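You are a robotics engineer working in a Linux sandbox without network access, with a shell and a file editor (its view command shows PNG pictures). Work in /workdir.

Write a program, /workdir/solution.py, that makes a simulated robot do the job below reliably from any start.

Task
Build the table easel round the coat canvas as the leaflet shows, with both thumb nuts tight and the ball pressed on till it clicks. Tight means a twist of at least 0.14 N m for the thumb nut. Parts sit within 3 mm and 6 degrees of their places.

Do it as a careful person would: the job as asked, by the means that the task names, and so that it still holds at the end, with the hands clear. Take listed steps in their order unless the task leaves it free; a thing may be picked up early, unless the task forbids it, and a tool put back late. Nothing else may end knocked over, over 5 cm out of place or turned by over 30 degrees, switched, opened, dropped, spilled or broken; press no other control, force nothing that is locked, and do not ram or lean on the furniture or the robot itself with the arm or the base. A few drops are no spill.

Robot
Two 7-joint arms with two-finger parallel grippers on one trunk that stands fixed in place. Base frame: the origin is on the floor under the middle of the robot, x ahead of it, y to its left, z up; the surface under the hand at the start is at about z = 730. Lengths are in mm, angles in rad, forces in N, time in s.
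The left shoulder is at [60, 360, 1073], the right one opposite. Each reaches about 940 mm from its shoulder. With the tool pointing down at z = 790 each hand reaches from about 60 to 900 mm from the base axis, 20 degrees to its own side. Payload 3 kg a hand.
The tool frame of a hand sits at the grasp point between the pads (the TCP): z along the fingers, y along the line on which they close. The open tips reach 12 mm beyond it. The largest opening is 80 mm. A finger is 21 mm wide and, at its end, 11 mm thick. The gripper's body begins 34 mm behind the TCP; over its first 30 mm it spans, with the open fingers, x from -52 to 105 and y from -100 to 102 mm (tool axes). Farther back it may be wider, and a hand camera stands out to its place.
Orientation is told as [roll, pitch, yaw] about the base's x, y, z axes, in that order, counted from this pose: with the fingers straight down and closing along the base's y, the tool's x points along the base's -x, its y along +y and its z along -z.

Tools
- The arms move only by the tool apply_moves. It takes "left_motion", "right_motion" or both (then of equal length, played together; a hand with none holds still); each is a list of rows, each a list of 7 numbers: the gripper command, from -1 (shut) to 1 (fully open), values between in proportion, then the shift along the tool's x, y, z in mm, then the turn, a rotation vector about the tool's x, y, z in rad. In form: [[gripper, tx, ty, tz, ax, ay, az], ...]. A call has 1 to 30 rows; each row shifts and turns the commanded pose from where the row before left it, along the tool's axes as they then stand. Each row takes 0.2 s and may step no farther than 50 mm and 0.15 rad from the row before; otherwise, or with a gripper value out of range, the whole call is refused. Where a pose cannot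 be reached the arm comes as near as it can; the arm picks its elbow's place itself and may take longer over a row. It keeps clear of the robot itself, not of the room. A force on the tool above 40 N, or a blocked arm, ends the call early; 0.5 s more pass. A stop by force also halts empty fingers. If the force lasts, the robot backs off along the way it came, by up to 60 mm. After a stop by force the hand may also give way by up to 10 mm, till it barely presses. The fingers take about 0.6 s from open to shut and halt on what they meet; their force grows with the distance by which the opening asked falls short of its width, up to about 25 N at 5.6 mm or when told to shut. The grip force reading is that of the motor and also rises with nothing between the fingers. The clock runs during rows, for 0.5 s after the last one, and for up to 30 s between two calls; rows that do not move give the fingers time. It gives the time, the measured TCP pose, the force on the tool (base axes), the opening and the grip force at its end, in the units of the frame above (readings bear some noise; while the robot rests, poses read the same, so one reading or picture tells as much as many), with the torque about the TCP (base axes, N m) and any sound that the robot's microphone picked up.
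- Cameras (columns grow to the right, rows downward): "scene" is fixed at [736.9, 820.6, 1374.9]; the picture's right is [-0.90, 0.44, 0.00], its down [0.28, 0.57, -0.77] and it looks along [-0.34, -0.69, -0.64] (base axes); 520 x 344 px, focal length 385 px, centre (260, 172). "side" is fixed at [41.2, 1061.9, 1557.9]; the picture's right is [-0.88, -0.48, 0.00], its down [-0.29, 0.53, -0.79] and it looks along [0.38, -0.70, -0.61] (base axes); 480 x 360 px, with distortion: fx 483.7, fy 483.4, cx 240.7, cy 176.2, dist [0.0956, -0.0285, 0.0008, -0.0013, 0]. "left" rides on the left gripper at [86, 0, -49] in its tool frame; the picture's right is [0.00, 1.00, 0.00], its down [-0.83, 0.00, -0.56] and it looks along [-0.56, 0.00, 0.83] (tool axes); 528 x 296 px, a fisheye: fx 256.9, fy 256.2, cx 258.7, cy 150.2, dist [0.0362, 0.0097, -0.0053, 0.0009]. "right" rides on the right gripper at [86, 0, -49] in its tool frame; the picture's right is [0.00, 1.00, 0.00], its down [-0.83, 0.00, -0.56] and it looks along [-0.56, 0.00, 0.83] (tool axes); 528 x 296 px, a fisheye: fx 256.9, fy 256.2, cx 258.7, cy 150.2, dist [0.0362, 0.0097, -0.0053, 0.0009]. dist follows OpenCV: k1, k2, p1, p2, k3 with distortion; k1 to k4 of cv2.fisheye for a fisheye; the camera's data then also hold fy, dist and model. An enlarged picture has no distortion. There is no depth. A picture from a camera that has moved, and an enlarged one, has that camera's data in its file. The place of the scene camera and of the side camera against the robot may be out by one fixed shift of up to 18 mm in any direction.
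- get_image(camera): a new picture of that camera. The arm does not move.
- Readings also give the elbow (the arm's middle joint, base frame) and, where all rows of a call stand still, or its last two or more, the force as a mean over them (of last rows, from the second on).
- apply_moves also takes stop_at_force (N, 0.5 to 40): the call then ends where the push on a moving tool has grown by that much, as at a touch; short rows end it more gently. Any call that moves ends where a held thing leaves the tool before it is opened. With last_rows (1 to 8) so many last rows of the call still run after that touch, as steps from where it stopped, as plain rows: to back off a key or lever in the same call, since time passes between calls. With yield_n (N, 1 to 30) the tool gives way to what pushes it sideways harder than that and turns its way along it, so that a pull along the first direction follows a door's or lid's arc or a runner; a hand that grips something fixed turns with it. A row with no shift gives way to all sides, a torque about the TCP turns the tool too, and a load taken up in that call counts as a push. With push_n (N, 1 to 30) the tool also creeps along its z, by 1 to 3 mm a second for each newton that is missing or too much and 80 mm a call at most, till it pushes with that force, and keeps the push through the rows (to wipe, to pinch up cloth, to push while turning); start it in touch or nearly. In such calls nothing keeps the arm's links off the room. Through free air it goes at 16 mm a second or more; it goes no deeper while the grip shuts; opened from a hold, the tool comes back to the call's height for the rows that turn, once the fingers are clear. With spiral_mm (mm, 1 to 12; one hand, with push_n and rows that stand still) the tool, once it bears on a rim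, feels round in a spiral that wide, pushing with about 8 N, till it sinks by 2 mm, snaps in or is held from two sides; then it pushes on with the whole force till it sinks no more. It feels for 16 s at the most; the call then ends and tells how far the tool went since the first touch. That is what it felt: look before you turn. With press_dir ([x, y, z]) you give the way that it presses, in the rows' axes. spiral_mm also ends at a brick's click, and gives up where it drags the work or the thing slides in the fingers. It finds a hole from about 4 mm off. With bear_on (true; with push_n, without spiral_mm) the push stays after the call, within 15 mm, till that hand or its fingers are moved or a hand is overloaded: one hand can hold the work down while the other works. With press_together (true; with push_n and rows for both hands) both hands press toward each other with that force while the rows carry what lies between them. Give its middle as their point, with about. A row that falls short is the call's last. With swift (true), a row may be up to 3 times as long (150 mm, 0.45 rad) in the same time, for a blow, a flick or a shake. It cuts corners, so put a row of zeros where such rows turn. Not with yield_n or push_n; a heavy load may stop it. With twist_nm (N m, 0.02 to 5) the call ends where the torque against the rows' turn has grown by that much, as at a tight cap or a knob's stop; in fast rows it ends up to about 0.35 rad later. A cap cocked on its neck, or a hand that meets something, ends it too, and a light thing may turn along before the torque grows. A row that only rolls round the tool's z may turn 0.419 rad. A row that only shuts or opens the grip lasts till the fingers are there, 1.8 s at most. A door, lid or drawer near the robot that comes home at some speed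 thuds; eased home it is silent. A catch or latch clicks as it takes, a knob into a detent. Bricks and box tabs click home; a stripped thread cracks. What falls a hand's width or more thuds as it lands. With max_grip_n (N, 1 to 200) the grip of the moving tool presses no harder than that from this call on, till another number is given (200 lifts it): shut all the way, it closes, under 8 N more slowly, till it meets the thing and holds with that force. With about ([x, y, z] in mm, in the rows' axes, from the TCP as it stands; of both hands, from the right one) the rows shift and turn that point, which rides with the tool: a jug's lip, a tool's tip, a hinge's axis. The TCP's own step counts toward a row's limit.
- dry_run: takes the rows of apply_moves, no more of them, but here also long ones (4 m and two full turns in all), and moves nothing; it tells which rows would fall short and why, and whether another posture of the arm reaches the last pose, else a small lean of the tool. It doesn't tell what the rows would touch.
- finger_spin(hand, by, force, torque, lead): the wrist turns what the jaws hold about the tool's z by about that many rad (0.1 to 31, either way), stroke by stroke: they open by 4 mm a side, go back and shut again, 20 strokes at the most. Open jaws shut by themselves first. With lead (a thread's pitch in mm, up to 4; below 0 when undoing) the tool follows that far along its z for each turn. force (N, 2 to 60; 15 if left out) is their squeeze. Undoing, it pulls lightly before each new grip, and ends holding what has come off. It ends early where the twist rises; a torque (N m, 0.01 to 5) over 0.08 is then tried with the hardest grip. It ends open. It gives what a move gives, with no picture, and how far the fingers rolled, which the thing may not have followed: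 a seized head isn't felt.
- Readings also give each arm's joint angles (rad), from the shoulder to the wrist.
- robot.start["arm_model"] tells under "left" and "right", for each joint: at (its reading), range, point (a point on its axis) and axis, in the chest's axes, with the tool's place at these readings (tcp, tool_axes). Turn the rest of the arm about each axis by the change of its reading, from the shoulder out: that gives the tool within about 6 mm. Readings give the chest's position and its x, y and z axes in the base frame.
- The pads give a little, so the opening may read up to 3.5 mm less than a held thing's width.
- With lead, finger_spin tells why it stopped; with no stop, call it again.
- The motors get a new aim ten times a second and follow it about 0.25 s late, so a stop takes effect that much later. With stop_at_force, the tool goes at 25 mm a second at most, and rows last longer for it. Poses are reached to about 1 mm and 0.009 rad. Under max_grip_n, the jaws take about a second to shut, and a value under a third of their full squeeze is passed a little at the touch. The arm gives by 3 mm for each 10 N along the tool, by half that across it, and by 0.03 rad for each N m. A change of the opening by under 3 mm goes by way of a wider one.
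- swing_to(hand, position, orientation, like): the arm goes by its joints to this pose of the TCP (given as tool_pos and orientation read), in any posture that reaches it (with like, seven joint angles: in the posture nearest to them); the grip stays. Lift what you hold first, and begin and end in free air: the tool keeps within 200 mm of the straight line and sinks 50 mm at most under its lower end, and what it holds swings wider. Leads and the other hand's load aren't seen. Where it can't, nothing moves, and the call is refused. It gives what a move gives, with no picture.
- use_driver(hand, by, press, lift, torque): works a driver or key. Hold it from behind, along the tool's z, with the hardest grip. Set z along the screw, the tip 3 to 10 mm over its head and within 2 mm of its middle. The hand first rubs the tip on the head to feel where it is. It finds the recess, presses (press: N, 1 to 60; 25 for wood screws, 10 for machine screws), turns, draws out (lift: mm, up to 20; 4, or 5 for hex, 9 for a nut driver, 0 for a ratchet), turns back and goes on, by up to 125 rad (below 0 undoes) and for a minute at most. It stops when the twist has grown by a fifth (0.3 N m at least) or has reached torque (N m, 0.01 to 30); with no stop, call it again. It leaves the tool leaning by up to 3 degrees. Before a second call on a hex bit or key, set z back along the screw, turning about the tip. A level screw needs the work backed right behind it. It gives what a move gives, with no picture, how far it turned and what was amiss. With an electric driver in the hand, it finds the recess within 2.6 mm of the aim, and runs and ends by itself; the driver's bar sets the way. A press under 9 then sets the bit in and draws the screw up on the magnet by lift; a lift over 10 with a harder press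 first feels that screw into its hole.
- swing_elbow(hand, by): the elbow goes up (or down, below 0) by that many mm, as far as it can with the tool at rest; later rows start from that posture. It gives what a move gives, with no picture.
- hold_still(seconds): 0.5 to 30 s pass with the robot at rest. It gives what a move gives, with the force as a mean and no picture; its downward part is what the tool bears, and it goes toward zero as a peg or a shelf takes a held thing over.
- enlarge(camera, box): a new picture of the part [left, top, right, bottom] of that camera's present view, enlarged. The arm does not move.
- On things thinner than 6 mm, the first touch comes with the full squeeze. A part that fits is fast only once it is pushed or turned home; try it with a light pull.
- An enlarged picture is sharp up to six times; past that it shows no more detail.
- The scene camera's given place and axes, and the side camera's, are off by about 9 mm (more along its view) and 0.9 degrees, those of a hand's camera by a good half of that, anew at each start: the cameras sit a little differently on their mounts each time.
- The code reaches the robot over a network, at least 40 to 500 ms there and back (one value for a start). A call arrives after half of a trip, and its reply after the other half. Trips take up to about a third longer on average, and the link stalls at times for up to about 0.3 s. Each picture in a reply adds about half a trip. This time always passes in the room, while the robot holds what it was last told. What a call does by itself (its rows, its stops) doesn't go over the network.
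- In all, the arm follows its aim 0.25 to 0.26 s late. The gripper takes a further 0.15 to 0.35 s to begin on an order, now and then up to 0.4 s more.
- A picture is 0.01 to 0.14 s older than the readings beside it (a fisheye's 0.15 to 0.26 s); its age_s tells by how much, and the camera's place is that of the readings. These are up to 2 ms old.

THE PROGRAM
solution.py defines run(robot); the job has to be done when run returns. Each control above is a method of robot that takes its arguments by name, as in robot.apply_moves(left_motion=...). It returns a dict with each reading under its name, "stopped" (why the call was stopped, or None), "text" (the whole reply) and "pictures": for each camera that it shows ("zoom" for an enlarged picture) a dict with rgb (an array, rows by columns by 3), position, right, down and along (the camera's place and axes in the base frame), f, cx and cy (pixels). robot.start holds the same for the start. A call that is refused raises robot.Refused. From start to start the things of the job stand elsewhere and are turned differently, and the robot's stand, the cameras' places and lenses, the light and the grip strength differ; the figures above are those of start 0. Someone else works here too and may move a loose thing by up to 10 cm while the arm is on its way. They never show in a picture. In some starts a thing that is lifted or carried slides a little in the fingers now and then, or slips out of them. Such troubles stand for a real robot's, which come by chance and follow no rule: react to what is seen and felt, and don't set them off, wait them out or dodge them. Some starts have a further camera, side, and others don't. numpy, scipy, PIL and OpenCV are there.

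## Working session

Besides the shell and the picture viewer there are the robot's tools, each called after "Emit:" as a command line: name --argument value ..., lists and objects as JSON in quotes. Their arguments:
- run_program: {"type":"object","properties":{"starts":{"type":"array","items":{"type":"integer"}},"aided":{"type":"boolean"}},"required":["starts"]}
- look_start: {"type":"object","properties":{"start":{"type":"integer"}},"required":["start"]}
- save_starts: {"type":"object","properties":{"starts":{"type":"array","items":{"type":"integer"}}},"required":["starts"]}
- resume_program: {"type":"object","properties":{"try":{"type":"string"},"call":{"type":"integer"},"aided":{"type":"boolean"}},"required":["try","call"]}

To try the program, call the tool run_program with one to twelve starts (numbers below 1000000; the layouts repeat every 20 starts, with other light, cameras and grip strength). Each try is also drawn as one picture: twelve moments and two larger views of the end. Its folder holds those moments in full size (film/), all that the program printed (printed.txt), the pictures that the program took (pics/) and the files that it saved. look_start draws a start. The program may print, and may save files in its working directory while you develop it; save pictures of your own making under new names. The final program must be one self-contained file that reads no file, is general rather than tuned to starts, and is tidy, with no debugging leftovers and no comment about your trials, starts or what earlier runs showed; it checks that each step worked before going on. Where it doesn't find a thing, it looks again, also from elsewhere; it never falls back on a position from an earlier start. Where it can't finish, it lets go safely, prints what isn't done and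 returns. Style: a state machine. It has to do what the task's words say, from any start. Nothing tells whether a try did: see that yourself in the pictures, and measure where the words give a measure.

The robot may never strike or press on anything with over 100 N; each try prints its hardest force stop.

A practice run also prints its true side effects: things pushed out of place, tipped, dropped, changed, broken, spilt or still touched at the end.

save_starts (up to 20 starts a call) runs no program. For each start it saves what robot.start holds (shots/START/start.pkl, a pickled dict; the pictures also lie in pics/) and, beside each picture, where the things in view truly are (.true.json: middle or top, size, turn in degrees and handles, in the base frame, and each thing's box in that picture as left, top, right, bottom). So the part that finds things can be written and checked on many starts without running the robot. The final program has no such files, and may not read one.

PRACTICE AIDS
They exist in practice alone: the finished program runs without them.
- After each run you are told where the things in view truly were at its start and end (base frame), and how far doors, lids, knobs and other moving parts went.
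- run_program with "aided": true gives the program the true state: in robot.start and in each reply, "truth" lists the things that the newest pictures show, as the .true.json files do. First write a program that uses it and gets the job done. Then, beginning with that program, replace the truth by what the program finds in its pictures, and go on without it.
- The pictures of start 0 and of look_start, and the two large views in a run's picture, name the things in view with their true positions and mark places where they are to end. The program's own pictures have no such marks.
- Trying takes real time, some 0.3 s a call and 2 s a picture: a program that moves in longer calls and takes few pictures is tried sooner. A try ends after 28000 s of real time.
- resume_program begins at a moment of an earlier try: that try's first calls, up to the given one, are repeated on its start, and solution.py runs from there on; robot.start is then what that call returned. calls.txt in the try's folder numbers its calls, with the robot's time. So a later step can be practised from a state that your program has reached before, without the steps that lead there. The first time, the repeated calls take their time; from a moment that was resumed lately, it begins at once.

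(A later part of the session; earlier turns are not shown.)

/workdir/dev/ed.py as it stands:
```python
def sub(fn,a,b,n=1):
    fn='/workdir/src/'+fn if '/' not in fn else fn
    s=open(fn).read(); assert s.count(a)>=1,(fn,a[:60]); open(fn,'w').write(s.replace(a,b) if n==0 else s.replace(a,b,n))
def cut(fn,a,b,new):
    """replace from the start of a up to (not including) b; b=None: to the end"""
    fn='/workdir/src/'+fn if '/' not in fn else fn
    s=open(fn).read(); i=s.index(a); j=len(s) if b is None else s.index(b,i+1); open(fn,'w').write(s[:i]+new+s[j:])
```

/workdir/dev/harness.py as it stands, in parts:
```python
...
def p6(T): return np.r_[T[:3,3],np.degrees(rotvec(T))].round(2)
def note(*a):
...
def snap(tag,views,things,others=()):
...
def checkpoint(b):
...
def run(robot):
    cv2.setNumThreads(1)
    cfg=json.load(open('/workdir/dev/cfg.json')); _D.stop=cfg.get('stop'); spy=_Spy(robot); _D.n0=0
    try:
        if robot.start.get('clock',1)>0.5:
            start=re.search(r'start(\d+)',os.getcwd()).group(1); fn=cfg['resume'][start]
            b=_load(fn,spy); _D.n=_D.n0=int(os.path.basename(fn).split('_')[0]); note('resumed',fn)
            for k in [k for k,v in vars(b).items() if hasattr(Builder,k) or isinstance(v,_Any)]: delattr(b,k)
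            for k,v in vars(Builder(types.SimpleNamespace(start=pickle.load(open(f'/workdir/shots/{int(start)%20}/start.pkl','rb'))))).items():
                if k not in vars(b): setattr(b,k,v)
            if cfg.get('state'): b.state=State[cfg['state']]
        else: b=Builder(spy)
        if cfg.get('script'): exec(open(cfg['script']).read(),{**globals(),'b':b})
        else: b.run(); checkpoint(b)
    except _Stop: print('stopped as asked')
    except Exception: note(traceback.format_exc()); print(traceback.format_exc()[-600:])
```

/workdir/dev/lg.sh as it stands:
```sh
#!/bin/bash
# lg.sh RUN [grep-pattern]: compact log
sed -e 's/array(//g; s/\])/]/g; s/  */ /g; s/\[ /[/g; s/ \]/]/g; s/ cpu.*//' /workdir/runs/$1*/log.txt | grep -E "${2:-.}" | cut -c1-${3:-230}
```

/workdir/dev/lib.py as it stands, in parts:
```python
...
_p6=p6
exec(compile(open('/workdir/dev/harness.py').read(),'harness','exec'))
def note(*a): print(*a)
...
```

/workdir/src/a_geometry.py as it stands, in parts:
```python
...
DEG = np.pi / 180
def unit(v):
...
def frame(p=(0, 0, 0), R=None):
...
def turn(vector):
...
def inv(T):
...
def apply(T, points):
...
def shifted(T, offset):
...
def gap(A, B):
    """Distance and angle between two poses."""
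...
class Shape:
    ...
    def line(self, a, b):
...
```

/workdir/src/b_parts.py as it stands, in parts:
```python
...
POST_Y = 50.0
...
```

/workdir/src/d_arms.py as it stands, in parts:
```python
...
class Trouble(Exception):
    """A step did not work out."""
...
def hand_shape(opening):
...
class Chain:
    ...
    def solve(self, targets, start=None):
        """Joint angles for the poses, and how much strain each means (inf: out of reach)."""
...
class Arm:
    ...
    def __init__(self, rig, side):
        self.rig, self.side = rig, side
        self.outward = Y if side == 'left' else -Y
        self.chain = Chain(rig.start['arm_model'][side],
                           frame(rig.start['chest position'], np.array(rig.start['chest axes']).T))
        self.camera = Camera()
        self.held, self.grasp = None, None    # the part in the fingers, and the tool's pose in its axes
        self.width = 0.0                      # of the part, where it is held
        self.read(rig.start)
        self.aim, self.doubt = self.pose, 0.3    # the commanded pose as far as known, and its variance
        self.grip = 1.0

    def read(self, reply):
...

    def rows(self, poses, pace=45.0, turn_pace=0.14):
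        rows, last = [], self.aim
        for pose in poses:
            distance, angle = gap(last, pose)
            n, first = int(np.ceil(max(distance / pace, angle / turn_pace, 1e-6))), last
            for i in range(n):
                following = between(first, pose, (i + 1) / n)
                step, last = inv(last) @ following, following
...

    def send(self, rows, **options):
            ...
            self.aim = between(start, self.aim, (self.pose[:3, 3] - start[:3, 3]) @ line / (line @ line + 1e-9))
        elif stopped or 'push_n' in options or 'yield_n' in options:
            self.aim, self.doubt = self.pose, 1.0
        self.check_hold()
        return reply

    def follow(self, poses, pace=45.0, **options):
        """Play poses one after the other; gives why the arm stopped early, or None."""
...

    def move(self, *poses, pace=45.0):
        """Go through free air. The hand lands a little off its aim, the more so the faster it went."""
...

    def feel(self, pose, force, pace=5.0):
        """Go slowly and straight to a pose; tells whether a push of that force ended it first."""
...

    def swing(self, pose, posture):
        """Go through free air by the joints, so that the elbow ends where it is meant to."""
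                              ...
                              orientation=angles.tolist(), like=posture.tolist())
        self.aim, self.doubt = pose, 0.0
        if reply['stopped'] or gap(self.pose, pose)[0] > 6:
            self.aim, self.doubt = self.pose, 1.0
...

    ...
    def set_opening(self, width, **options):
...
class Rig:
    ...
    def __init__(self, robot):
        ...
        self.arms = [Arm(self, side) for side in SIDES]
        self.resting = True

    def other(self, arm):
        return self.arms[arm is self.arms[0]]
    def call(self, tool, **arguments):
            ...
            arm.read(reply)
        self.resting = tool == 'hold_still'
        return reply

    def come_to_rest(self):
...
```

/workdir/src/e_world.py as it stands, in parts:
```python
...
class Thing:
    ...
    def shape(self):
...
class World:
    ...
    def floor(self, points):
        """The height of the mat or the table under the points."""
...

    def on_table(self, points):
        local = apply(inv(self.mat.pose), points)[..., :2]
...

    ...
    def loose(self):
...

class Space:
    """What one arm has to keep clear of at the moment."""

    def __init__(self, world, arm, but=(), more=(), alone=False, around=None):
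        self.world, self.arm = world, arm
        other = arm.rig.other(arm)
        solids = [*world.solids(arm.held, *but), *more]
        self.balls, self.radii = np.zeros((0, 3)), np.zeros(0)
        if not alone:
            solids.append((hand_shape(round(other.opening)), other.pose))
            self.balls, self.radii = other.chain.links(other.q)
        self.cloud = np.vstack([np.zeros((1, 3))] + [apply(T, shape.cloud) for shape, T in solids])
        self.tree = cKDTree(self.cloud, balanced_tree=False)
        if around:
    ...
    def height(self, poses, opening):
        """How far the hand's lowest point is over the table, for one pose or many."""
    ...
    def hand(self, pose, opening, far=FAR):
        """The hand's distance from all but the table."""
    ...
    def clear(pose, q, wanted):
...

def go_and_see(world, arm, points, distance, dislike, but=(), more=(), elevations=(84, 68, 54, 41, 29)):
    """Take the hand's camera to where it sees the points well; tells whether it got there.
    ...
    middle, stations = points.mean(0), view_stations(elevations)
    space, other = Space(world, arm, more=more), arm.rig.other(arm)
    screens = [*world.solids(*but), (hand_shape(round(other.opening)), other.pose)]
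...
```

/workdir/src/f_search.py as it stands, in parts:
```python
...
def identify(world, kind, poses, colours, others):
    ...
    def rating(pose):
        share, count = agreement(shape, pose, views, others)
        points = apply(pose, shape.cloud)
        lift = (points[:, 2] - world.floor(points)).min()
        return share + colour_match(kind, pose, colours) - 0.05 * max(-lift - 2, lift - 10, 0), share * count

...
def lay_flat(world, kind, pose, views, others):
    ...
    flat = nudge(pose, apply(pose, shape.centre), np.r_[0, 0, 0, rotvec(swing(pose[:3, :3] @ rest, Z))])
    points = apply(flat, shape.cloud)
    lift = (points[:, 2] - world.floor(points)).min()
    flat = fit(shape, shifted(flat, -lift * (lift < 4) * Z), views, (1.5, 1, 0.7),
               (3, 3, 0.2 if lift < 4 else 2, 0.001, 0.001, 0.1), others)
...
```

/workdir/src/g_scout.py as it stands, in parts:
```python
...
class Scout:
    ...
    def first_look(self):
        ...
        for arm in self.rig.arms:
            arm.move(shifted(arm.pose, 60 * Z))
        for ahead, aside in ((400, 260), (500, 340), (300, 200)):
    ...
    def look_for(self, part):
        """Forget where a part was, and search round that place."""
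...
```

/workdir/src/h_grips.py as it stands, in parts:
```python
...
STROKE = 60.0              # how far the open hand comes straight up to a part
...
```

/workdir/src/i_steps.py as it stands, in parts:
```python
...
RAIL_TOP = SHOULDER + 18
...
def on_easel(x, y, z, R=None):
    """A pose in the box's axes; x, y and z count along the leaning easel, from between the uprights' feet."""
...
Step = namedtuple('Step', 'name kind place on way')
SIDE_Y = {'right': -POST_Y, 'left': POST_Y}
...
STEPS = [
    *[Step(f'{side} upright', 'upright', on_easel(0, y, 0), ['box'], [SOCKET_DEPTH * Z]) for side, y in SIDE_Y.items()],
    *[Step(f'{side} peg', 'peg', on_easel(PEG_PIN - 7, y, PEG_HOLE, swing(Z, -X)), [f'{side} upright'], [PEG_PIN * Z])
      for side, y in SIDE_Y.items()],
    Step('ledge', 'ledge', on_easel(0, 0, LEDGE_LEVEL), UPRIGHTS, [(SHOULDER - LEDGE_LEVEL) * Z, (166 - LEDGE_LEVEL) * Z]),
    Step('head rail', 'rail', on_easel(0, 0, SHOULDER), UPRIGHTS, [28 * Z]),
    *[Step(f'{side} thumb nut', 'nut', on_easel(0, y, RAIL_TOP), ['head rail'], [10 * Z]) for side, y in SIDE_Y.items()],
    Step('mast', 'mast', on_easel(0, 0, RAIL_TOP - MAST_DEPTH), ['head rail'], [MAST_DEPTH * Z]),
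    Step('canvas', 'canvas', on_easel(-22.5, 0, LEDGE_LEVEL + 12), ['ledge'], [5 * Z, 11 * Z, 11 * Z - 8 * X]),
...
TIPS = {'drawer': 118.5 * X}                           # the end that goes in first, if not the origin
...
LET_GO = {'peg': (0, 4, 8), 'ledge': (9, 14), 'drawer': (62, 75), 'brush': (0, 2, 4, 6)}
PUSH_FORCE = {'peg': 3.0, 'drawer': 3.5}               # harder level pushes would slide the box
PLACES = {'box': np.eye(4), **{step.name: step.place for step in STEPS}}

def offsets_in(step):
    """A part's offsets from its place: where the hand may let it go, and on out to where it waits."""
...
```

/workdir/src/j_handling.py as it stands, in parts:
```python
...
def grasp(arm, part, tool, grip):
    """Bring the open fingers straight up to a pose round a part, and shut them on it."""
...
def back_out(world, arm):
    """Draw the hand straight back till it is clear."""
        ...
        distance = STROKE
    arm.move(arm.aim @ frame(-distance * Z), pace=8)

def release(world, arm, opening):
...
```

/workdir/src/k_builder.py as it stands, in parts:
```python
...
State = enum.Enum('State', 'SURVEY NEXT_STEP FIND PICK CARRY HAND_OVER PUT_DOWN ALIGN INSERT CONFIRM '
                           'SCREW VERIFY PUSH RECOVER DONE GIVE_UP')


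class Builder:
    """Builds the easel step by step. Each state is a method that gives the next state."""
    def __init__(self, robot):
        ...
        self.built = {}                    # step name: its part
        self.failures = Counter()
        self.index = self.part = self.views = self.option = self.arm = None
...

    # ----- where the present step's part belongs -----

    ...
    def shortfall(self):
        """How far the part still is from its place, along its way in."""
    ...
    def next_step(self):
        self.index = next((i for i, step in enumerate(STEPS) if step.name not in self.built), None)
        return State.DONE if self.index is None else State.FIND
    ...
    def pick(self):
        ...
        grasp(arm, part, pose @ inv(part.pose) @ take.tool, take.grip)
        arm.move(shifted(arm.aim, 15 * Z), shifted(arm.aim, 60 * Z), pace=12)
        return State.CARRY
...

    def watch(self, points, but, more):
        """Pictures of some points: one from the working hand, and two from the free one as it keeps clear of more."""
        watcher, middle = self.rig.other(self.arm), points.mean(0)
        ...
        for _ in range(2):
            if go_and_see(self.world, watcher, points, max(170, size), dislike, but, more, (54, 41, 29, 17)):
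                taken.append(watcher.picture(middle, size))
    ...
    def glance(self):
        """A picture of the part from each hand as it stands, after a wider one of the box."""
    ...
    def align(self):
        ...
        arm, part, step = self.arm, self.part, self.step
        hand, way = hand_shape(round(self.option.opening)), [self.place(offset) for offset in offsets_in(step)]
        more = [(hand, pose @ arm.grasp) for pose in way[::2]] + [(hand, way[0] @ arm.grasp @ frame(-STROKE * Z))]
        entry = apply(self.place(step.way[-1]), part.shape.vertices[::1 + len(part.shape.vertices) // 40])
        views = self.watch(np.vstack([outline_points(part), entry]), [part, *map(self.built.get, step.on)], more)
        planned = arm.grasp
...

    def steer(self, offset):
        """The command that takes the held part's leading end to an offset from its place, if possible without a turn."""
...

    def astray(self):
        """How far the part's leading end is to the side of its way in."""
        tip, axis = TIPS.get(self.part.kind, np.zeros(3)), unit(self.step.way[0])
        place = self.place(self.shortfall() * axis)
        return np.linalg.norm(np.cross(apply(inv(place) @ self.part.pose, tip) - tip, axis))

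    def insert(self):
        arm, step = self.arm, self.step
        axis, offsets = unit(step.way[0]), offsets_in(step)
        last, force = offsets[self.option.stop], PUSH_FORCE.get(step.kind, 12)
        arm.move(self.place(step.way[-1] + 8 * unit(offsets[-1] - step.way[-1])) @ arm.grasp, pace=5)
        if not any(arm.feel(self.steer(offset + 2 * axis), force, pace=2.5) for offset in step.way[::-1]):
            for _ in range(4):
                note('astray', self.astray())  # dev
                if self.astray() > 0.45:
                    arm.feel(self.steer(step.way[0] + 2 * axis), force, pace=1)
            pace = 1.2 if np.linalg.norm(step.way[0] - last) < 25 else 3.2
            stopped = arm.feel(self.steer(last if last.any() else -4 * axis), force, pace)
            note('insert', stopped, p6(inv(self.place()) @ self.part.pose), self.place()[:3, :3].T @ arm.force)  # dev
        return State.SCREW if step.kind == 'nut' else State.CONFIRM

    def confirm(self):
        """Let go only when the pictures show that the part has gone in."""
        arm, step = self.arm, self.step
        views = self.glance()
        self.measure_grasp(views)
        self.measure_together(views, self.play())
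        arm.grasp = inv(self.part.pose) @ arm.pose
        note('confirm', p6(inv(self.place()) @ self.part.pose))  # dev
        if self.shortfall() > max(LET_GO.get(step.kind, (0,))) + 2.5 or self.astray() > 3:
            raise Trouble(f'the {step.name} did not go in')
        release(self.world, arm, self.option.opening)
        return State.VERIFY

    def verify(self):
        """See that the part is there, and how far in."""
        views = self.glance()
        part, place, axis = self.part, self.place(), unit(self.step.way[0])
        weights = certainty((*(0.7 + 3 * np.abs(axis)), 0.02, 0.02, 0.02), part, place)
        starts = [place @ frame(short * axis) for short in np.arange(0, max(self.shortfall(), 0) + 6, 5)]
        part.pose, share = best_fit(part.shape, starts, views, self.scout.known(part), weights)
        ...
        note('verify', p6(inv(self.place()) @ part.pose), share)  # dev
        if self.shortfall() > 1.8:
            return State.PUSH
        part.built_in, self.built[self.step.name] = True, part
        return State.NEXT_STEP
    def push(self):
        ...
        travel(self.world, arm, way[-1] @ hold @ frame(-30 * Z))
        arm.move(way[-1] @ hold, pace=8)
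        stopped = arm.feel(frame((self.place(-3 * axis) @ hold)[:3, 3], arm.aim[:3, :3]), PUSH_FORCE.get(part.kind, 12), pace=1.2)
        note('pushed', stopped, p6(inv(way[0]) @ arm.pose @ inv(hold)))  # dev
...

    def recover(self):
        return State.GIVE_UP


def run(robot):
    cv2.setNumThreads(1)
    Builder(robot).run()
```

```bash
cd /workdir && cat runs/02[0-4]*/replies.txt | grep -o "stopped in row.*" | sed 's/[0-9.]\+/N/g' | sort | uniq -c; grep -h "^31[34] " runs/024*/replies.txt | sed 's/right_tool_pos.*right_grip_force//' | cut -c1-900; grep -h -i "sound\|heard\|click\|thud" runs/0*/replies.txt | sed 's/.*grip_force//' | cut -c1-200 | sort | uniq -c | head
```

```text
      2 stopped in row N (left hand): the force on the tool changed by as much as was asked; the commanded pose now lies on the row's line, as far along as the tool got
      1 stopped in row N (right hand): the arm was blocked; the commanded pose is now the measured one
      2 stopped in row N (right hand): the force on the tool changed by as much as was asked; the commanded pose now lies on the row's line, as far along as the tool got
313 apply_moves {'left_motion': '1 rows', 'stop_at_force': 12} clock: 600.7 | left_tool_pos: [625.6, 191.8, 933.6] | left_orientation: [-0.148, -0.004, -1.595] | left_ft_force: [0.1, -0.1, -1.2] | left_mean force: [0.06, -0.15, -0.99] | left_moment: [0.01, 0.02, -0.03] | left_opening: 50.5 | left_grip_force: 25.0 | left_joint angles: [0.251, 0.358, 0.03, 1.925, 0.037, 1.0, -1.337] | : 0.1 | right_joint angles: [0.674, -0.054, 0.202, 2.323, -0.632, 0.4, 0.979] | left joints allow a turn about the tool's z of: [2.443, -3.665]
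314 apply_moves {'left_motion': '27 rows', 'stop_at_force': 12} clock: 602.7 | left_tool_pos: [624.7, 192.6, 924.2] | left_orientation: [-0.147, -0.009, -1.587] | left_ft_force: [0.1, 1.2, -0.5] | left_moment: [-0.03, -0.02, 0.03] | left_opening: 50.5 | left_grip_force: 25.0 | left_joint angles: [0.246, 0.368, 0.031, 1.941, 0.042, 0.972, -1.335] | : 0.0 | right_joint angles: [0.674, -0.054, 0.202, 2.323, -0.632, 0.4, 0.979] | left joints allow a turn about the tool's z of: [2.443, -3.665] | stopped in row 7 (left hand): the force on the tool changed by as much as was asked; the commanded pose now lies on the row's line, as far along as the tool got
```

```bash
cd /workdir
cat > /tmp/e.py <<'E'
exec(open('dev/ed.py').read())
# aim tracking without the filter
sub('d_arms.py',"        self.aim, self.doubt = self.pose, 0.3    # the commanded pose as far as known, and its variance\n","        self.aim = self.pose                  # the commanded pose\n")
sub('d_arms.py',"""        elif stopped or 'push_n' in options or 'yield_n' in options:
            self.aim, self.doubt = self.pose, 1.0
""","""        elif stopped:
            self.aim = self.pose
""")
cut('d_arms.py','    def move(self','    def feel','''    def move(self, *poses, pace=8.0):
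        """Go along straight lines through free air."""
        stopped = self.follow(poses, pace)
        distance, angle = gap(self.pose, self.aim)
        if stopped or distance > 8 or angle > 0.05:
            self.aim = self.pose
            raise Trouble(f'the {self.side} arm did not get there: {stopped or "it fell short"}')

''')
sub('d_arms.py',"        self.aim, self.doubt = pose, 0.0\n","        self.aim = pose\n")
sub('d_arms.py',"            self.aim, self.doubt = self.pose, 1.0\n","            self.aim = self.pose\n")
sub('d_arms.py',"def rows(self, poses, pace=45.0, turn_pace=0.14):","def rows(self, poses, pace):")
sub('d_arms.py',"angle / turn_pace","angle / (0.008 * pace)")
sub('d_arms.py',"def follow(self, poses, pace=45.0, **options):","def follow(self, poses, pace, **options):")
sub('d_arms.py',"        self.resting = True\n","        self.resting = True\n        self.heard = ''                       # all that the robot has told since this was last cleared\n")
sub('d_arms.py',"        self.resting = tool == 'hold_still'\n","        self.resting = tool == 'hold_still'\n        self.heard += reply['text']\n")
sub('g_scout.py',"arm.move(shifted(arm.pose, 60 * Z))","arm.move(shifted(arm.pose, 60 * Z), pace=20)")
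sub('j_handling.py',"arm.move(arm.aim @ frame(-distance * Z), pace=8)","arm.move(arm.aim @ frame(-distance * Z))")
# the other arm's coming poses
cut('e_world.py','class Space:','        self.cloud = np.vstack([np.zeros((1, 3))]','''class Space:
    """What one arm has to keep clear of: the things, and the other arm as it is and at the poses ahead of it."""

    def __init__(self, world, arm, but=(), ahead=(), alone=False, around=None):
        self.world, self.arm = world, arm
        other = arm.rig.other(arm)
        solids = world.solids(arm.held, *but)
        self.balls, self.radii = np.zeros((0, 3)), np.zeros(0)
        if not alone:
            solids += [(hand_shape(round(other.opening)), pose) for pose in (other.pose, *ahead)]
            postures = [other.q, *(other.chain.solve(np.array(ahead), other.q)[0] if ahead else ())]
            self.balls, self.radii = map(np.concatenate, zip(*map(other.chain.links, postures)))
''')
sub('e_world.py','but=(), more=(), elevations','but=(), ahead=(), elevations')
sub('e_world.py','Space(world, arm, more=more)','Space(world, arm, ahead=ahead)')
sub('i_steps.py',"""    *[Step(f'{side} thumb nut', 'nut', on_easel(0, y, RAIL_TOP), ['head rail'], [10 * Z]) for side, y in SIDE_Y.items()],
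""","""    *[Step(f'{side} thumb nut', 'nut', on_easel(0, y, RAIL_TOP), [f'{side} upright'], [10 * Z])
      for side, y in SIDE_Y.items()],
""")
cut('i_steps.py',"PUSH_FORCE =","PLACES =","""# How hard a part is pushed home (N). Harder level pushes would slide the box.
PUSH_FORCE = {'peg': 3.0, 'drawer': 3.5, 'nut': 3.0, 'canvas': 4.0, 'clamp': 4.0, 'pot': 4.0, 'ball': 30.0}
LEDGE_CANT = 3 * DEG       # the ledge goes onto one upright before the other
NUT_LEAD, NUT_TWIST = 1.0, 0.2
""")
sub('k_builder.py',"arm.move(shifted(arm.aim, 15 * Z), shifted(arm.aim, 60 * Z), pace=12)","arm.move(shifted(arm.aim, 15 * Z), shifted(arm.aim, 60 * Z))")
sub('k_builder.py',"def watch(self, points, but, more):","def watch(self, points, but, ahead):")
sub('k_builder.py',"two from the free one as it keeps clear of more.","two from the free one, clear of the poses ahead.")
sub('k_builder.py',"dislike, but, more, (54","dislike, but, ahead, (54")
cut('k_builder.py',"        hand, way = hand_shape(round(self.option.opening))","        entry = apply(","""        ahead = [self.place(offset) @ arm.grasp for offset in offsets_in(step)[::2]]
        ahead += [ahead[0] @ frame(-STROKE * Z)]
        ahead += [ahead[0] @ turn(angle * DEG * Z) for angle in range(30, 360, 30) if step.kind == 'nut']
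""")
sub('k_builder.py',"[part, *map(self.built.get, step.on)], more)","[part, *map(self.built.get, step.on)], ahead)")
cut('k_builder.py',"    def steer(self, offset):","    def confirm(self):",'''    def astray(self):
        """How far the part's leading end is to the side of its way in."""
        tip, axis = TIPS.get(self.part.kind, np.zeros(3)), unit(self.step.way[0])
        place = self.place(self.shortfall() * axis)
        return np.linalg.norm(np.cross(apply(inv(place) @ self.part.pose, tip) - tip, axis))

    def feed(self, short, force, pace, cant=0.0):
        """Advance the part till it is that short of its place; tells whether it got there.

        Where it catches on a rim, it is drawn back a little and tried again just beside.
        """
        arm, axis = self.arm, unit(self.step.way[0])
        across = swing(Z, axis)
        caught, tries, aside = np.inf, 0, np.zeros(3)

        def tool(distance):
            return self.place(distance * axis + aside) @ turn(cant * X) @ arm.grasp

        while arm.feel(tool(short), force, pace):
            depth = self.shortfall()
            note('  caught', depth, tries, p6(inv(self.place(depth * axis)) @ self.part.pose), self.place()[:3, :3].T @ arm.force)  # dev
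            if depth < max(short, 0) + 1.8:
                break
            caught, tries = (depth, 0) if depth < caught - 3 else (caught, tries + 1)
            if tries > 9:
                return False
            aside = 0.33 * np.sqrt(tries) * across @ (np.cos(2.4 * tries), np.sin(2.4 * tries), 0)
            arm.move(tool(depth + 2.8), pace=2)
        note('  fed', p6(inv(self.place()) @ self.part.pose), self.place()[:3, :3].T @ arm.force)  # dev
        return True

    def insert(self):
        """Bring the part to the mouth of its hole, find the way in with a light touch, and push it home."""
        arm, step = self.arm, self.step
        axis, entry = unit(step.way[0]), np.linalg.norm(step.way[0])
        last = LET_GO.get(step.kind, (0,))[self.option.stop] or -4.0
        cant = LEDGE_CANT * np.sign(arm.grasp[1, 3]) * (step.kind == 'ledge')
        margin = 3.5 + POST_Y * abs(cant)
        self.rig.heard = ''
        for offset in step.way[:0:-1] if self.shortfall() > entry + 8 else ():
            if arm.feel(self.place(offset) @ arm.grasp, 4, pace=2.5):
                raise Trouble(f'the {step.name} met something on its way in')
        arm.feel(self.place((entry + margin) * axis) @ turn(cant * X) @ arm.grasp, 4, pace=2.5)
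        if step.kind == 'nut':
            return State.SCREW
        if self.feed(entry - margin, 2.5, 0.5, cant):
            arm.feel(self.place((entry - margin) * axis) @ arm.grasp, 10, pace=1.2)
            self.feed(max(last, 4), PUSH_FORCE.get(step.kind, 8), 3 if entry > 25 else 1.2)
            if last < 4:
                self.feed(last, PUSH_FORCE.get(step.kind, 8), 0.7)
        note('heard', [line for line in self.rig.heard.split('\\n') if not line.startswith(('left', 'right', 'chest', 'clock', 'stopped in'))])  # dev
        return State.CONFIRM

    def screw(self):
        arm = self.arm
        note('touch', arm.feel(self.place(-2 * Z) @ arm.grasp, 2.5, 0.5), p6(inv(self.place()) @ self.part.pose))  # dev
        self.confirm_pictures()  # dev
        arm.held = None
        for _ in range(5):
            reply = self.rig.call('finger_spin', hand=arm.side, by=31.0, force=15.0, torque=NUT_TWIST, lead=NUT_LEAD)
            note('spin', p6(inv(self.place()) @ arm.pose @ inv(arm.grasp)), arm.opening, [line for line in reply['text'].split('\\n') if not line.startswith(('left', 'right', 'chest', 'clock'))])  # dev
            self.confirm_pictures()  # dev
            if 'twist' in reply['text']:
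                break
        arm.aim, arm.grip = arm.pose, 0.0
        release(self.world, arm, 40)
        return State.VERIFY

    def confirm_pictures(self):  # dev
        snap('nut', self.glance(), [(self.part.shape, self.part.pose)])  # dev

''')
sub('k_builder.py',"""            raise Trouble(f'the {step.name} did not go in')
""","""            self.failures[step.name] += 1
            if self.failures[step.name] < 3:
                return State.INSERT
            raise Trouble(f'the {step.name} did not go in')
""")
sub('k_builder.py',"arm.move(way[-1] @ hold, pace=8)","arm.move(way[-1] @ hold)",0)
sub('k_builder.py',"PUSH_FORCE.get(part.kind, 12), pace=1.2)","PUSH_FORCE.get(part.kind, 8), pace=1.0)")
sub('dev/harness.py',"        if cfg.get('script'): exec","""        start=re.search(r'start(\\d+)',os.getcwd()).group(1)
        if cfg.get('skip'+start): STEPS[:]=[s for s in STEPS if not re.search(cfg['skip'+start],s.name)]
        if cfg.get('script'): exec""")
E
python3 /tmp/e.py && grep -n "doubt\|pace=" src/*.py | cut -c1-170
```

```text
src/d_arms.py:195:    def move(self, *poses, pace=8.0):
src/d_arms.py:203:    def feel(self, pose, force, pace=5.0):
src/g_scout.py:42:            arm.move(shifted(arm.pose, 60 * Z), pace=20)
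src/j_handling.py:7:    if (arm.feel(tool @ frame(-12 * Z), 5) or arm.feel(tool, 5, pace=2.5)) and gap(arm.pose, tool)[0] > 3.5:
src/k_builder.py:128:        if not (arm.feel(shifted(put.tool, 8 * Z), 3) or arm.feel(shifted(put.tool, -8 * Z), 3, pace=1.2)):
src/k_builder.py:244:            arm.move(tool(depth + 2.8), pace=2)
src/k_builder.py:257:            if arm.feel(self.place(offset) @ arm.grasp, 4, pace=2.5):
src/k_builder.py:259:        arm.feel(self.place((entry + margin) * axis) @ turn(cant * X) @ arm.grasp, 4, pace=2.5)
src/k_builder.py:263:            arm.feel(self.place((entry - margin) * axis) @ arm.grasp, 10, pace=1.2)
src/k_builder.py:333:        stopped = arm.feel(frame((self.place(-3 * axis) @ hold)[:3, 3], arm.aim[:3, :3]), PUSH_FORCE.get(part.kind, 8), pace=1.0)
```

```bash
cd /workdir && cat > /tmp/e.py <<'E'
exec(open('dev/ed.py').read())
sub('d_arms.py',"angle / (0.008 * pace)","angle / min(0.008 * pace, 0.14)")
sub('k_builder.py',"""            self.feed(max(last, 4), PUSH_FORCE.get(step.kind, 8), 3 if entry > 25 else 1.2)
            if last < 4:
                self.feed(last, PUSH_FORCE.get(step.kind, 8), 0.7)
""","""            for short, pace in ((max(last, 4), 3 if entry > 25 else 1.2), (last, 0.7)):
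                if self.shortfall() > short + 2.5 and not self.feed(short, PUSH_FORCE.get(step.kind, 8), pace):
                    break
""")
cut('k_builder.py',"        self.failures = Counter()","    # ----- where",'''        self.visits = Counter()            # of each state, in the present step
        self.index = self.part = self.views = self.option = self.arm = self.failed = None

    def run(self):
        while self.state not in (State.DONE, State.GIVE_UP):
            checkpoint(self)  # dev
            self.visits[self.state] += 1
            try:
                self.state = getattr(self, self.state.name.lower())()
            except Trouble as trouble:
                print(f'{self.state.name}: {trouble}')
                note('TROUBLE', trouble)  # dev
                self.failed = self.failed if self.state is State.RECOVER else self.state
                self.state = State.RECOVER
            if self.visits[self.state] >= PATIENCE:
                self.state = State.GIVE_UP

''')
sub('k_builder.py',"""PUSH RECOVER DONE GIVE_UP')
""","""PUSH RECOVER DONE GIVE_UP')
PATIENCE = 9               # how often one step may come back to the same state
""")
sub('k_builder.py',"""        self.index = next((i for""","""        self.visits.clear()
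        self.index = next((i for""")
sub('k_builder.py',"""            self.failures[step.name] += 1
            if self.failures[step.name] < 3:
""","""            if self.visits[State.CONFIRM] % 3:
""")
sub('k_builder.py',"""        if self.shortfall() > 1.8:
            return State.PUSH
""","""        if share < 0.5:
            raise Trouble(f'the {self.step.name} is not in its place')
        if self.shortfall() > (1.8 if self.visits[State.PUSH] < 2 else 3):
            return State.PUSH
""")
cut('k_builder.py',"    def recover(self):","def run(robot)",'''    def recover(self):
        """Get the hands clear, and take the step up again from where it stands."""
        world, part = self.world, self.part
        for arm in self.rig.arms:
            if not arm.held:
                get_clear(world, arm)
        if self.failed is State.SURVEY:
            world.things, world.mat = [], None
            return State.SURVEY
        holder = next((arm for arm in self.rig.arms if arm.held), None)
        at_easel = self.failed in (State.INSERT, State.CONFIRM, State.SCREW, State.PUSH)
        if holder:
            self.arm = holder
            if at_easel:
                offsets = offsets_in(self.step)
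                near = np.argmin([gap(self.place(offset), part.pose)[0] for offset in offsets])
                holder.move(*[self.place(offset) @ holder.grasp for offset in offsets[near + 1:] or offsets[-1:]], pace=3)
            elif world.lift(part.shape, part.pose) < 30:
                holder.move(shifted(holder.aim, 50 * Z))
            return State.CARRY
        if at_easel:
            return State.VERIFY
        if part in world.loose() and world.lift(part.shape, part.pose) > 14:
            self.scout.look_for(part)
        return State.FIND


''')
sub('e_world.py','''    def on_table(self, points):''','''    def lift(self, shape, pose):
        """How high a thing is over the mat or the table."""
        points = apply(pose, shape.cloud)
        return (points[:, 2] - self.floor(points)).min()

    def on_table(self, points):''')
sub('f_search.py','''        points = apply(pose, shape.cloud)
        lift = (points[:, 2] - world.floor(points)).min()
''','''        lift = world.lift(shape, pose)
''')
sub('f_search.py','''    points = apply(flat, shape.cloud)
    lift = (points[:, 2] - world.floor(points)).min()
''','''    lift = world.lift(shape, flat)
''')
open('src/j_handling.py','a').write('''

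def get_clear(world, arm):
    """Open an idle hand that has shut on something, and take it away from what it is close to."""
    if arm.grip == -1 and arm.opening > 2:
        arm.set_opening(arm.opening + 10)
    space = Space(world, arm)
    if min(space.hand(arm.pose, arm.opening), space.height(arm.pose, arm.opening) - 15) < 12:
        back_out(world, arm)
''')
E
python3 /tmp/e.py && python3 build.py dev skip0='peg|ledge|canvas|clamp' stop='RECOVERX'
```

```text
2593 lines
```

Emit:
run_program --starts '[0,4]'

```text
start 0: the program ran to its end; ended at 5609 s after 3371 calls; force stops 0; side effects: none; picture: runs/026_start0/film.png
truly, at the start (base frame, mm): easel upright middle [415.0, 417.0, 753.0], turned 104.0 degrees; brass peg middle [693.0, -191.0, 750.0], turned 138.0 degrees; easel upright middle [467.0, 417.0, 753.0], turned 104.0 degrees; brass peg middle [481.0, 159.0, 744.0], turned -157.0 degrees; easel ledge middle [559.0, 440.0, 746.0], turned 52.0 degrees; head rail middle [433.0, 218.0, 747.0], turned 82.0 degrees; easel mast middle [675.0, 416.0, 755.0], turned 148.0 degrees; coat canvas middle [670.0, -95.0, 813.0], turned -90.0 degrees; canvas clamp middle [385.0, -29.0, 746.0], turned -111.0 degrees; pencil drawer middle [576.0, -210.0, 746.0], turned -30.0 degrees; blue water pot middle [474.0, -166.0, 753.0], turned 28.0 degrees; short red brush middle [593.0, -45.0, 751.0], turned -180.0 degrees; thumb nut middle [404.0, 110.0, 745.0], turned 21.0 degrees; thumb nut middle [382.0, -263.0, 737.0], turned 48.0 degrees; ball finial middle [795.0, -88.0, 742.0], turned 169.0 degrees; easel box middle [587.0, 180.0, 770.0], turned -90.0 degrees
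truly, at the end (base frame, mm): easel upright middle [626.0, 230.0, 861.0], turned -91.0 degrees; brass peg middle [693.0, -191.0, 750.0], turned 138.0 degrees; easel upright middle [627.0, 131.0, 861.0], turned 90.0 degrees; brass peg middle [484.0, 160.0, 745.0], turned -157.0 degrees; easel ledge middle [559.0, 440.0, 746.0], turned 52.0 degrees; head rail middle [637.0, 180.0, 924.0], turned -90.0 degrees; easel mast middle [645.0, 180.0, 968.0], turned -90.0 degrees; coat canvas middle [670.0, -95.0, 813.0], turned -90.0 degrees; canvas clamp middle [386.0, -30.0, 746.0], turned -111.0 degrees; pencil drawer middle [576.0, -211.0, 746.0], turned -29.0 degrees; blue water pot middle [474.0, -166.0, 753.0], turned 28.0 degrees; short red brush middle [592.0, -45.0, 751.0], turned -180.0 degrees; thumb nut middle [639.0, 131.0, 940.0], turned -36.0 degrees; thumb nut middle [639.0, 230.0, 940.0], turned -60.0 degrees; ball finial middle [656.0, 180.0, 1019.0], turned 97.0 degrees; easel box middle [587.0, 180.0, 770.0], turned -90.0 degrees
SURVEY: the box or the canvas is not in sight
VERIFY: the ball is not in its place
FIND: no ball is in sight
FIND: no ball is in sight
FIND: no ball is in sight
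FIND: no ball is in sight
FIND: no ball is in sight
FIND: no ball is in sight
FIND: no ball is in sight
FIND: no ball is in sight

start 4: the program ran to its end; ended at 848 s after 500 calls; force stops 0; side effects: ea ledge is still touched; picture: runs/026_start4/film.png
truly, at the start (base frame, mm): easel upright middle [515.0, 317.0, 753.0], turned 108.0 degrees; brass peg middle [534.0, -48.0, 744.0], turned -114.0 degrees; easel upright middle [567.0, 317.0, 753.0], turned 108.0 degrees; brass peg middle [440.0, -237.0, 750.0], turned 45.0 degrees; easel ledge middle [641.0, 294.0, 746.0], turned -80.0 degrees; head rail middle [715.0, 315.0, 747.0], turned -90.0 degrees; easel mast middle [775.0, 316.0, 755.0], turned 154.0 degrees; coat canvas middle [770.0, -195.0, 813.0], turned -90.0 degrees; canvas clamp middle [828.0, -253.0, 742.0], turned 136.0 degrees; pencil drawer middle [506.0, 19.0, 749.0], turned 98.0 degrees; blue water pot middle [647.0, -129.0, 753.0], turned 25.0 degrees; short red brush middle [693.0, -145.0, 751.0], turned -180.0 degrees; thumb nut middle [605.0, -321.0, 737.0], turned -148.0 degrees; thumb nut middle [578.0, -247.0, 745.0], turned 30.0 degrees; ball finial middle [683.0, -246.0, 750.0], turned 91.0 degrees; easel box middle [687.0, 80.0, 770.0], turned -90.0 degrees
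truly, at the end (base frame, mm): easel upright middle [726.0, 131.0, 861.0], turned -90.0 degrees; brass peg middle [711.0, 31.0, 816.0], turned -91.0 degrees; easel upright middle [726.0, 31.0, 861.0], turned -90.0 degrees; brass peg middle [711.0, 130.0, 816.0], turned 85.0 degrees; easel ledge middle [730.0, 87.0, 968.0], turned -89.0 degrees; head rail middle [715.0, 315.0, 747.0], turned -90.0 degrees; easel mast middle [775.0, 316.0, 755.0], turned 156.0 degrees; coat canvas middle [770.0, -195.0, 813.0], turned -90.0 degrees; canvas clamp middle [828.0, -253.0, 742.0], turned 136.0 degrees; pencil drawer middle [506.0, 19.0, 749.0], turned 98.0 degrees; blue water pot middle [647.0, -129.0, 753.0], turned 25.0 degrees; short red brush middle [693.0, -145.0, 751.0], turned -180.0 degrees; thumb nut middle [605.0, -321.0, 737.0], turned -148.0 degrees; thumb nut middle [578.0, -247.0, 745.0], turned 30.0 degrees; ball finial middle [683.0, -246.0, 750.0], turned 92.0 degrees; easel box middle [688.0, 80.0, 770.0], turned -90.0 degrees
CONFIRM: the right peg did not go in
PICK: the fingers met something on their way
CONFIRM: the ledge did not go in
CARRY: the ledge cannot go on as it is held
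CARRY: the ledge cannot go on as it is held
CARRY: the ledge cannot go on as it is held
CARRY: the ledge cannot go on as it is held
CARRY: the ledge cannot go on as it is held
CARRY: the ledge cannot go on as it is held
CARRY: the ledge cannot go on as it is held
CARRY: the ledge cannot go on as it is held
```

```bash
cd /workdir; dev/lg.sh 026_start0 | grep -v REFUSED | sed -n '/head_rail INSERT/,/ball RECOVER/p' | grep -v "lay flat\|last look\|support \|== .*\(CARRY\|PICK\|NEXT\)" | cut -c1-330 | head -120
```

```text
[309 502s] == head_rail INSERT
[311 510s] fed [-0.83 -1.03 23.75 0.1 -0.2 -0.09] [0.93 -1.18 -0.67]
[313 513s] fed [0.18 -0.95 2.55 0.1 -0.2 -0.09] [-0.16 -0.5 -0.23]
[314 516s] caught 0.52 0 [-0.09 -0.09 0. -0.03 -0.2 0.01] [-0.1 0.09 1.3]
[314 516s] fed [-0.09 -0.09 0.52 -0.03 -0.2 0.01] [-0.1 0.09 1.3]
[314 516s] heard []
[314 516s] == head_rail CONFIRM
[318 518s] box [588.1 180.07 737.83 0.1 0.17 0.01] 0.71 1076
[318 518s] in hand [0.02 0.2 0.36 0.02 0.04 -0.29] 0.84
[318 518s] supports [[0.47, -2.01, 0.97, 0.07, 0.29, -0.09], [-0.45, -0.17, 1.69, -0.05, 1.36, 1.35]]
[318 518s] confirm [-0.73 1.15 -0.08 -0.3 -0.48 0.12]
[319 521s] released [-0.1 0.3 -0.3] 36.3
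[320 523s] == head_rail VERIFY
[324 525s] box [588.11 180.14 737.81 0.09 0.19 0.02] 0.74 1102
[324 525s] supports [[0.93, -0.78, -1.4 , 0.15, 0.11, 1.25], [-0.18, -0.33, 2.77, 0.2 , 1.24, 1.42]]
[324 525s] verify [-0.16 1.3 0.8 -0.16 0.08 0.16] 0.85
[324 525s] == right_thumb_nut FIND
[332 540s] part [403.52 110.46 738.15 -0. 0. 18.99] plan direct right 0.53 2.23 grip [0. 0. 13.5 0. 180. 0.] z [-0. -0. -1.] 39.4
[341 562s] closed 22.3 [-0.03 -1.07 1.22 0.11 -0.02 0.06] [-0.3 0.2 0.7]
[342 565s] route direct 1.89 z [-0.14 0. -0.99] x [0.02 -1. -0.01] 33.4 0
[345 570s] == right_thumb_nut ALIGN
[353 587s] in hand [-0.6 0.14 0.93 0.7 -0.88 0.12] 0.86
[354 587s] box [587.8 179.94 738.46 0.03 0.15 0.13] 0.77 992
[354 587s] supports [[-0.01, 0.65, 0.03, 0.41, 1.06, -1.96]]
[354 587s] joint [0.31 -0.16 -0.64 0.1 0.81 -0.11]
[354 587s] == right_thumb_nut INSERT
[355 590s] == right_thumb_nut SCREW
[356 593s] touch True [-0.15 0.18 10.3 -0.17 0.05 0.07]
[360 595s] box [588.04 179.98 738.21 -0.03 0.1 0.16] 0.77 916
[361 662s] spin [-0.75 2.61 8.75 0.11 0.33 -0.21] 35.2 ['fingers rolled: 11.519', 'strokes: 8']
[365 663s] box [588. 179.91 738.22 -0.07 0.06 0.18] 0.76 925
[366 731s] spin [-0.86 1.68 7.57 0.49 0.82 19.33] 35.3 ['fingers rolled: 11.17', 'strokes: 8']
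[370 732s] box [588.06 179.96 738.17 -0.11 0.02 0.12] 0.73 1044
[371 801s] spin [0.85 3.03 5.27 0.42 0.39 9.11] 35.2 ['fingers rolled: 11.694', 'strokes: 8']
[375 802s] box [588.12 179.79 738.2 -0.16 0.03 0.11] 0.75 992
[376 872s] spin [-3.76 -0.61 4.46 0.43 0.15 29.04] 35.8 ['the right forearm leant on something, up to 5 N', 'fingers rolled: 11.17', 'strokes: 8']
[380 874s] box [588.1 179.83 738.08 -0.14 -0.01 0.13] 0.75 1102
[381 941s] spin [-2.59 -0.5 3.56 0.94 0.36 49.24] 35.5 ['fingers rolled: 8.029', 'strokes: 8']
[385 943s] box [588.14 179.84 738.08 -0.13 -0.03 0.07] 0.77 1055
[386 945s] released [0.9 0.7 -0.4] 39.5
[387 947s] == right_thumb_nut VERIFY
[391 948s] box [588.33 179.77 737.87 -0.16 -0.05 0.07] 0.78 888
[391 948s] supports [[0.75, -1.25, 0.03, -0.25, 1.04, 0.05]]
[391 948s] verify [0.84 -0.49 1.47 1. 0.61 -1.89] 0.89
[391 948s] == left_thumb_nut FIND
[400 965s] part [382.34 -262.82 730.04 0.01 -0. 119.59] plan direct left 0.9 1.21 grip [0. 0. 16. 0. 180. 0.] z [-0. 0. -1.] 39.4
[409 987s] closed 21.8 [-0.23 0.44 1.14 0. 0.08 0.01] [0.2 0.2 -0.2]
[410 989s] route direct 0.62 z [-0.16 0. -0.99] x [-0.87 0.48 0.14] 33.4 0
[413 996s] == left_thumb_nut ALIGN
[421 1013s] in hand [-0.99 0. 0.46 -0.62 -1.74 -0.25] 0.86
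[422 1013s] box [588.22 179.55 738.38 -0.16 -0.09 -0.13] 0.77 606
[422 1013s] supports [[-0.18, 0.56, 1.21, 0.26, 1.44, 1.97]]
[422 1013s] joint [0.13 -0.02 0.14 0.72 0.02 0.27]
[422 1013s] == left_thumb_nut INSERT
[423 1017s] == left_thumb_nut SCREW
[424 1022s] touch True [-1.06 -0.03 5.87 0.17 -0.05 -0.21]
[428 1023s] box [587.88 179.16 738.91 -0.18 -0.1 -0.19] 0.77 542
[429 1086s] spin [-1.55 -0.08 1.88 0.1 1.12 179.84] 34.9 ['fingers rolled: 18.85', 'strokes: 7']
[433 1087s] box [588.14 179.96 738.71 -0.16 -0.14 -0.16] 0.67 616
[434 1149s] spin [-2.93 -0.5 -1.34 -0.12 0.59 179.48] 35.0 ['fingers rolled: 15.708', 'strokes: 6']
[438 1150s] box [588.12 179.9 738.8 -0.15 -0.18 -0.19] 0.65 624
[439 1186s] spin [-1.9 0.31 -1.76 1.12 -0.79 -107.03] 35.9 ['fingers rolled: 4.904', 'strokes: 4', 'stopped: the twist at the wrist rose to the torque asked for']
[443 1188s] box [588.32 179.7 738.39 -0.16 -0.18 -0.24] 0.65 730
[444 1190s] released [-0.7 -0.2 -0.1] 39.9
[445 1192s] == left_thumb_nut VERIFY
[449 1194s] box [588.09 179.33 738.8 -0.19 -0.17 -0.32] 0.71 569
[449 1194s] supports [[-0.29, 1.2 , 1.22, 0.02, 0.83, -1.22]]
[449 1194s] verify [-0.76 -1.01 -0.46 -0.95 -0.58 3.18] 0.88
[449 1194s] == mast FIND
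[459 1210s] part [674.5 465.31 755.58 90. -0.05 -0.03] plan direct left 1.46 1.59 grip [0. 7.37 52. 83.74 83.74 -58.63] z [0.18 0.34 -0.92] 26
[466 1224s] closed 9.5 [1.06 -0.24 -0.52 0.25 0.04 -0.03] [-0.6 0. -0.3]
[467 1227s] route direct 0.13 z [-0.07 -0.94 -0.33] x [-0.13 0.34 -0.93] 20 0
[471 1235s] == mast ALIGN
[479 1246s] in hand [-1. 0.36 1.63 -0.16 -2.12 -0.17] 0.78
[480 1246s] box [588.42 179.64 737.89 -0.19 -0.19 -0.21] 0.8 333
[480 1246s] supports [[1.25, -0.56, 0.63, 0.34, 1.07, 0.46]]
[480 1246s] joint [0.71 -0.36 -1.67 0.19 2.02 0.13]
[480 1246s] == mast INSERT
[482 1254s] fed [0.16 0.24 10.08 -0.17 -0.11 -0.15] [0.14 -0.6 -0.28]
[484 1256s] fed [-0.84 0.66 3.76 -0.24 -0.13 -0.05] [0.26 -1.5 0.25]
[485 1260s] caught -0.34 0 [0.11 0.5 0. -0.16 -0.07 -0.26] [0.3 -0.9 0.66]
[485 1260s] fed [0.11 0.5 -0.34 -0.16 -0.07 -0.26] [0.3 -0.9 0.66]
[485 1260s] heard []
[485 1260s] == mast CONFIRM
[489 1261s] box [587.81 179.19 739.06 -0.18 -0.18 -0.12] 0.89 222
[489 1261s] in hand [-0.42 0.03 0.02 -0.03 -0.02 -0.02] 0.76
[489 1261s] supports [[1.41, 0.41, -0.17, 0.44, 0.43, 0.56]]
[489 1261s] confirm [-0.18 0.14 -0.47 0.01 0.39 -0.32]
[490 1264s] released [-0.1 0.4 0.2] 20.3
[491 1266s] == mast VERIFY
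[495 1267s] box [587.78 179.07 739.09 -0.18 -0.16 -0.08] 0.87 220
[495 1267s] supports [[2.92, 0.22, -1.02, 0.99, -0.65, 1.51]]
[495 1267s] verify [-1.43 0.08 0.37 -0.87 4.07 0.66] 0.87
[495 1267s] == ball FIND
[505 1284s] part [795.83 -87.67 729.83 0. -0. 8.99] plan direct right 0.93 1.08 grip [-2.39 0. 18.38 0. 160. 0.] z [-0.05 0.34 -0.94] 39.8
[512 1300s] closed 21.9 [-0.47 0.77 -0.05 -0.28 0.01 -0.1] [0. -0.3 -0.4]
[513 1302s] route direct 0.14 z [0.1 0.18 -0.98] x [-0.85 -0.5 -0.18] 33.8 0
[516 1308s] == ball ALIGN
[523 1320s] in hand [0.88 0.46 1.18 1.2 -2.48 -3.28] 0.8
[524 1320s] box [588.07 181.8 739.66 -0.17 -0.12 -0.04] 0.74 375
[524 1320s] supports [[-0.3 , -3.4 , -2.41, -0.54, 4.23, 0.98]]
[524 1320s] joint [-0.37 -0.58 -1.33 -0.82 1.15 3.64]
[524 1320s] == ball INSERT
[526 1327s] caught 10.86 0 [-1.56 -0.27 -0.05 -0.11 -0.14 0.37] [0.13 0.58 1.37]
[528 1331s] caught 11.45 0 [-0.68 -0.88 -0.05 -0.03 -0.09 -0.14] [-0.46 0.69 1.24]
[530 1334s] caught 11.18 1 [-1.01 0.13 -0.05 -0.03 -0.09 -0.14] [-0.22 -0. 0.57]
[532 1338s] caught 11.25 2 [-1.14 -0.37 -0.05 -0.03 -0.09 -0.14] [0.08 -0.41 1.04]
[534 1342s] caught 11.06 3 [-1.1 -0.17 -0.05 -0.03 -0.09 -0.14] [0.74 -0.53 1.28]
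[536 1346s] caught 11.31 4 [-2.8 -0.54 -0.05 -0.03 -0.09 -0.14] [0.99 0.07 1.14]
[538 1349s] caught 11.51 5 [-0.89 -0.77 -0.05 -0.03 -0.09 -0.14] [0.56 0.57 1.25]
[540 1353s] caught 11.06 6 [-1.6 0.24 -0.05 -0.03 -0.09 -0.14] [0.4 -0.22 1.01]
[542 1357s] caught 11.23 7 [-1.75 -0.06 -0.05 -0.03 -0.09 -0.14] [0.28 -0.12 1.08]
[544 1361s] caught 11.03 8 [-1.71 -0.36 -0.05 -0.03 -0.09 -0.14] [0.52 0.28 0.94]
[546 1365s] caught 10.43 9 [-4.04 0.09 -0.05 -0.03 -0.09 -0.14] [0.48 -0.32 0.61]
[546 1365s] heard []
[546 1365s] == ball CONFIRM
[550 1366s] box [587.88 180.93 738.99 -0.16 -0.1 -0.11] 0.74 380
[550 1366s] in hand [1.67 0.09 -0.4 1.7 -7.59 -0.59] 0.83
[550 1366s] supports [[-0.13, -2.14, -2.83, 0.25, 4.1 , 0.05]]
[550 1366s] confirm [-2.72 0.39 10.92 -0.32 -6.46 0.56]
```

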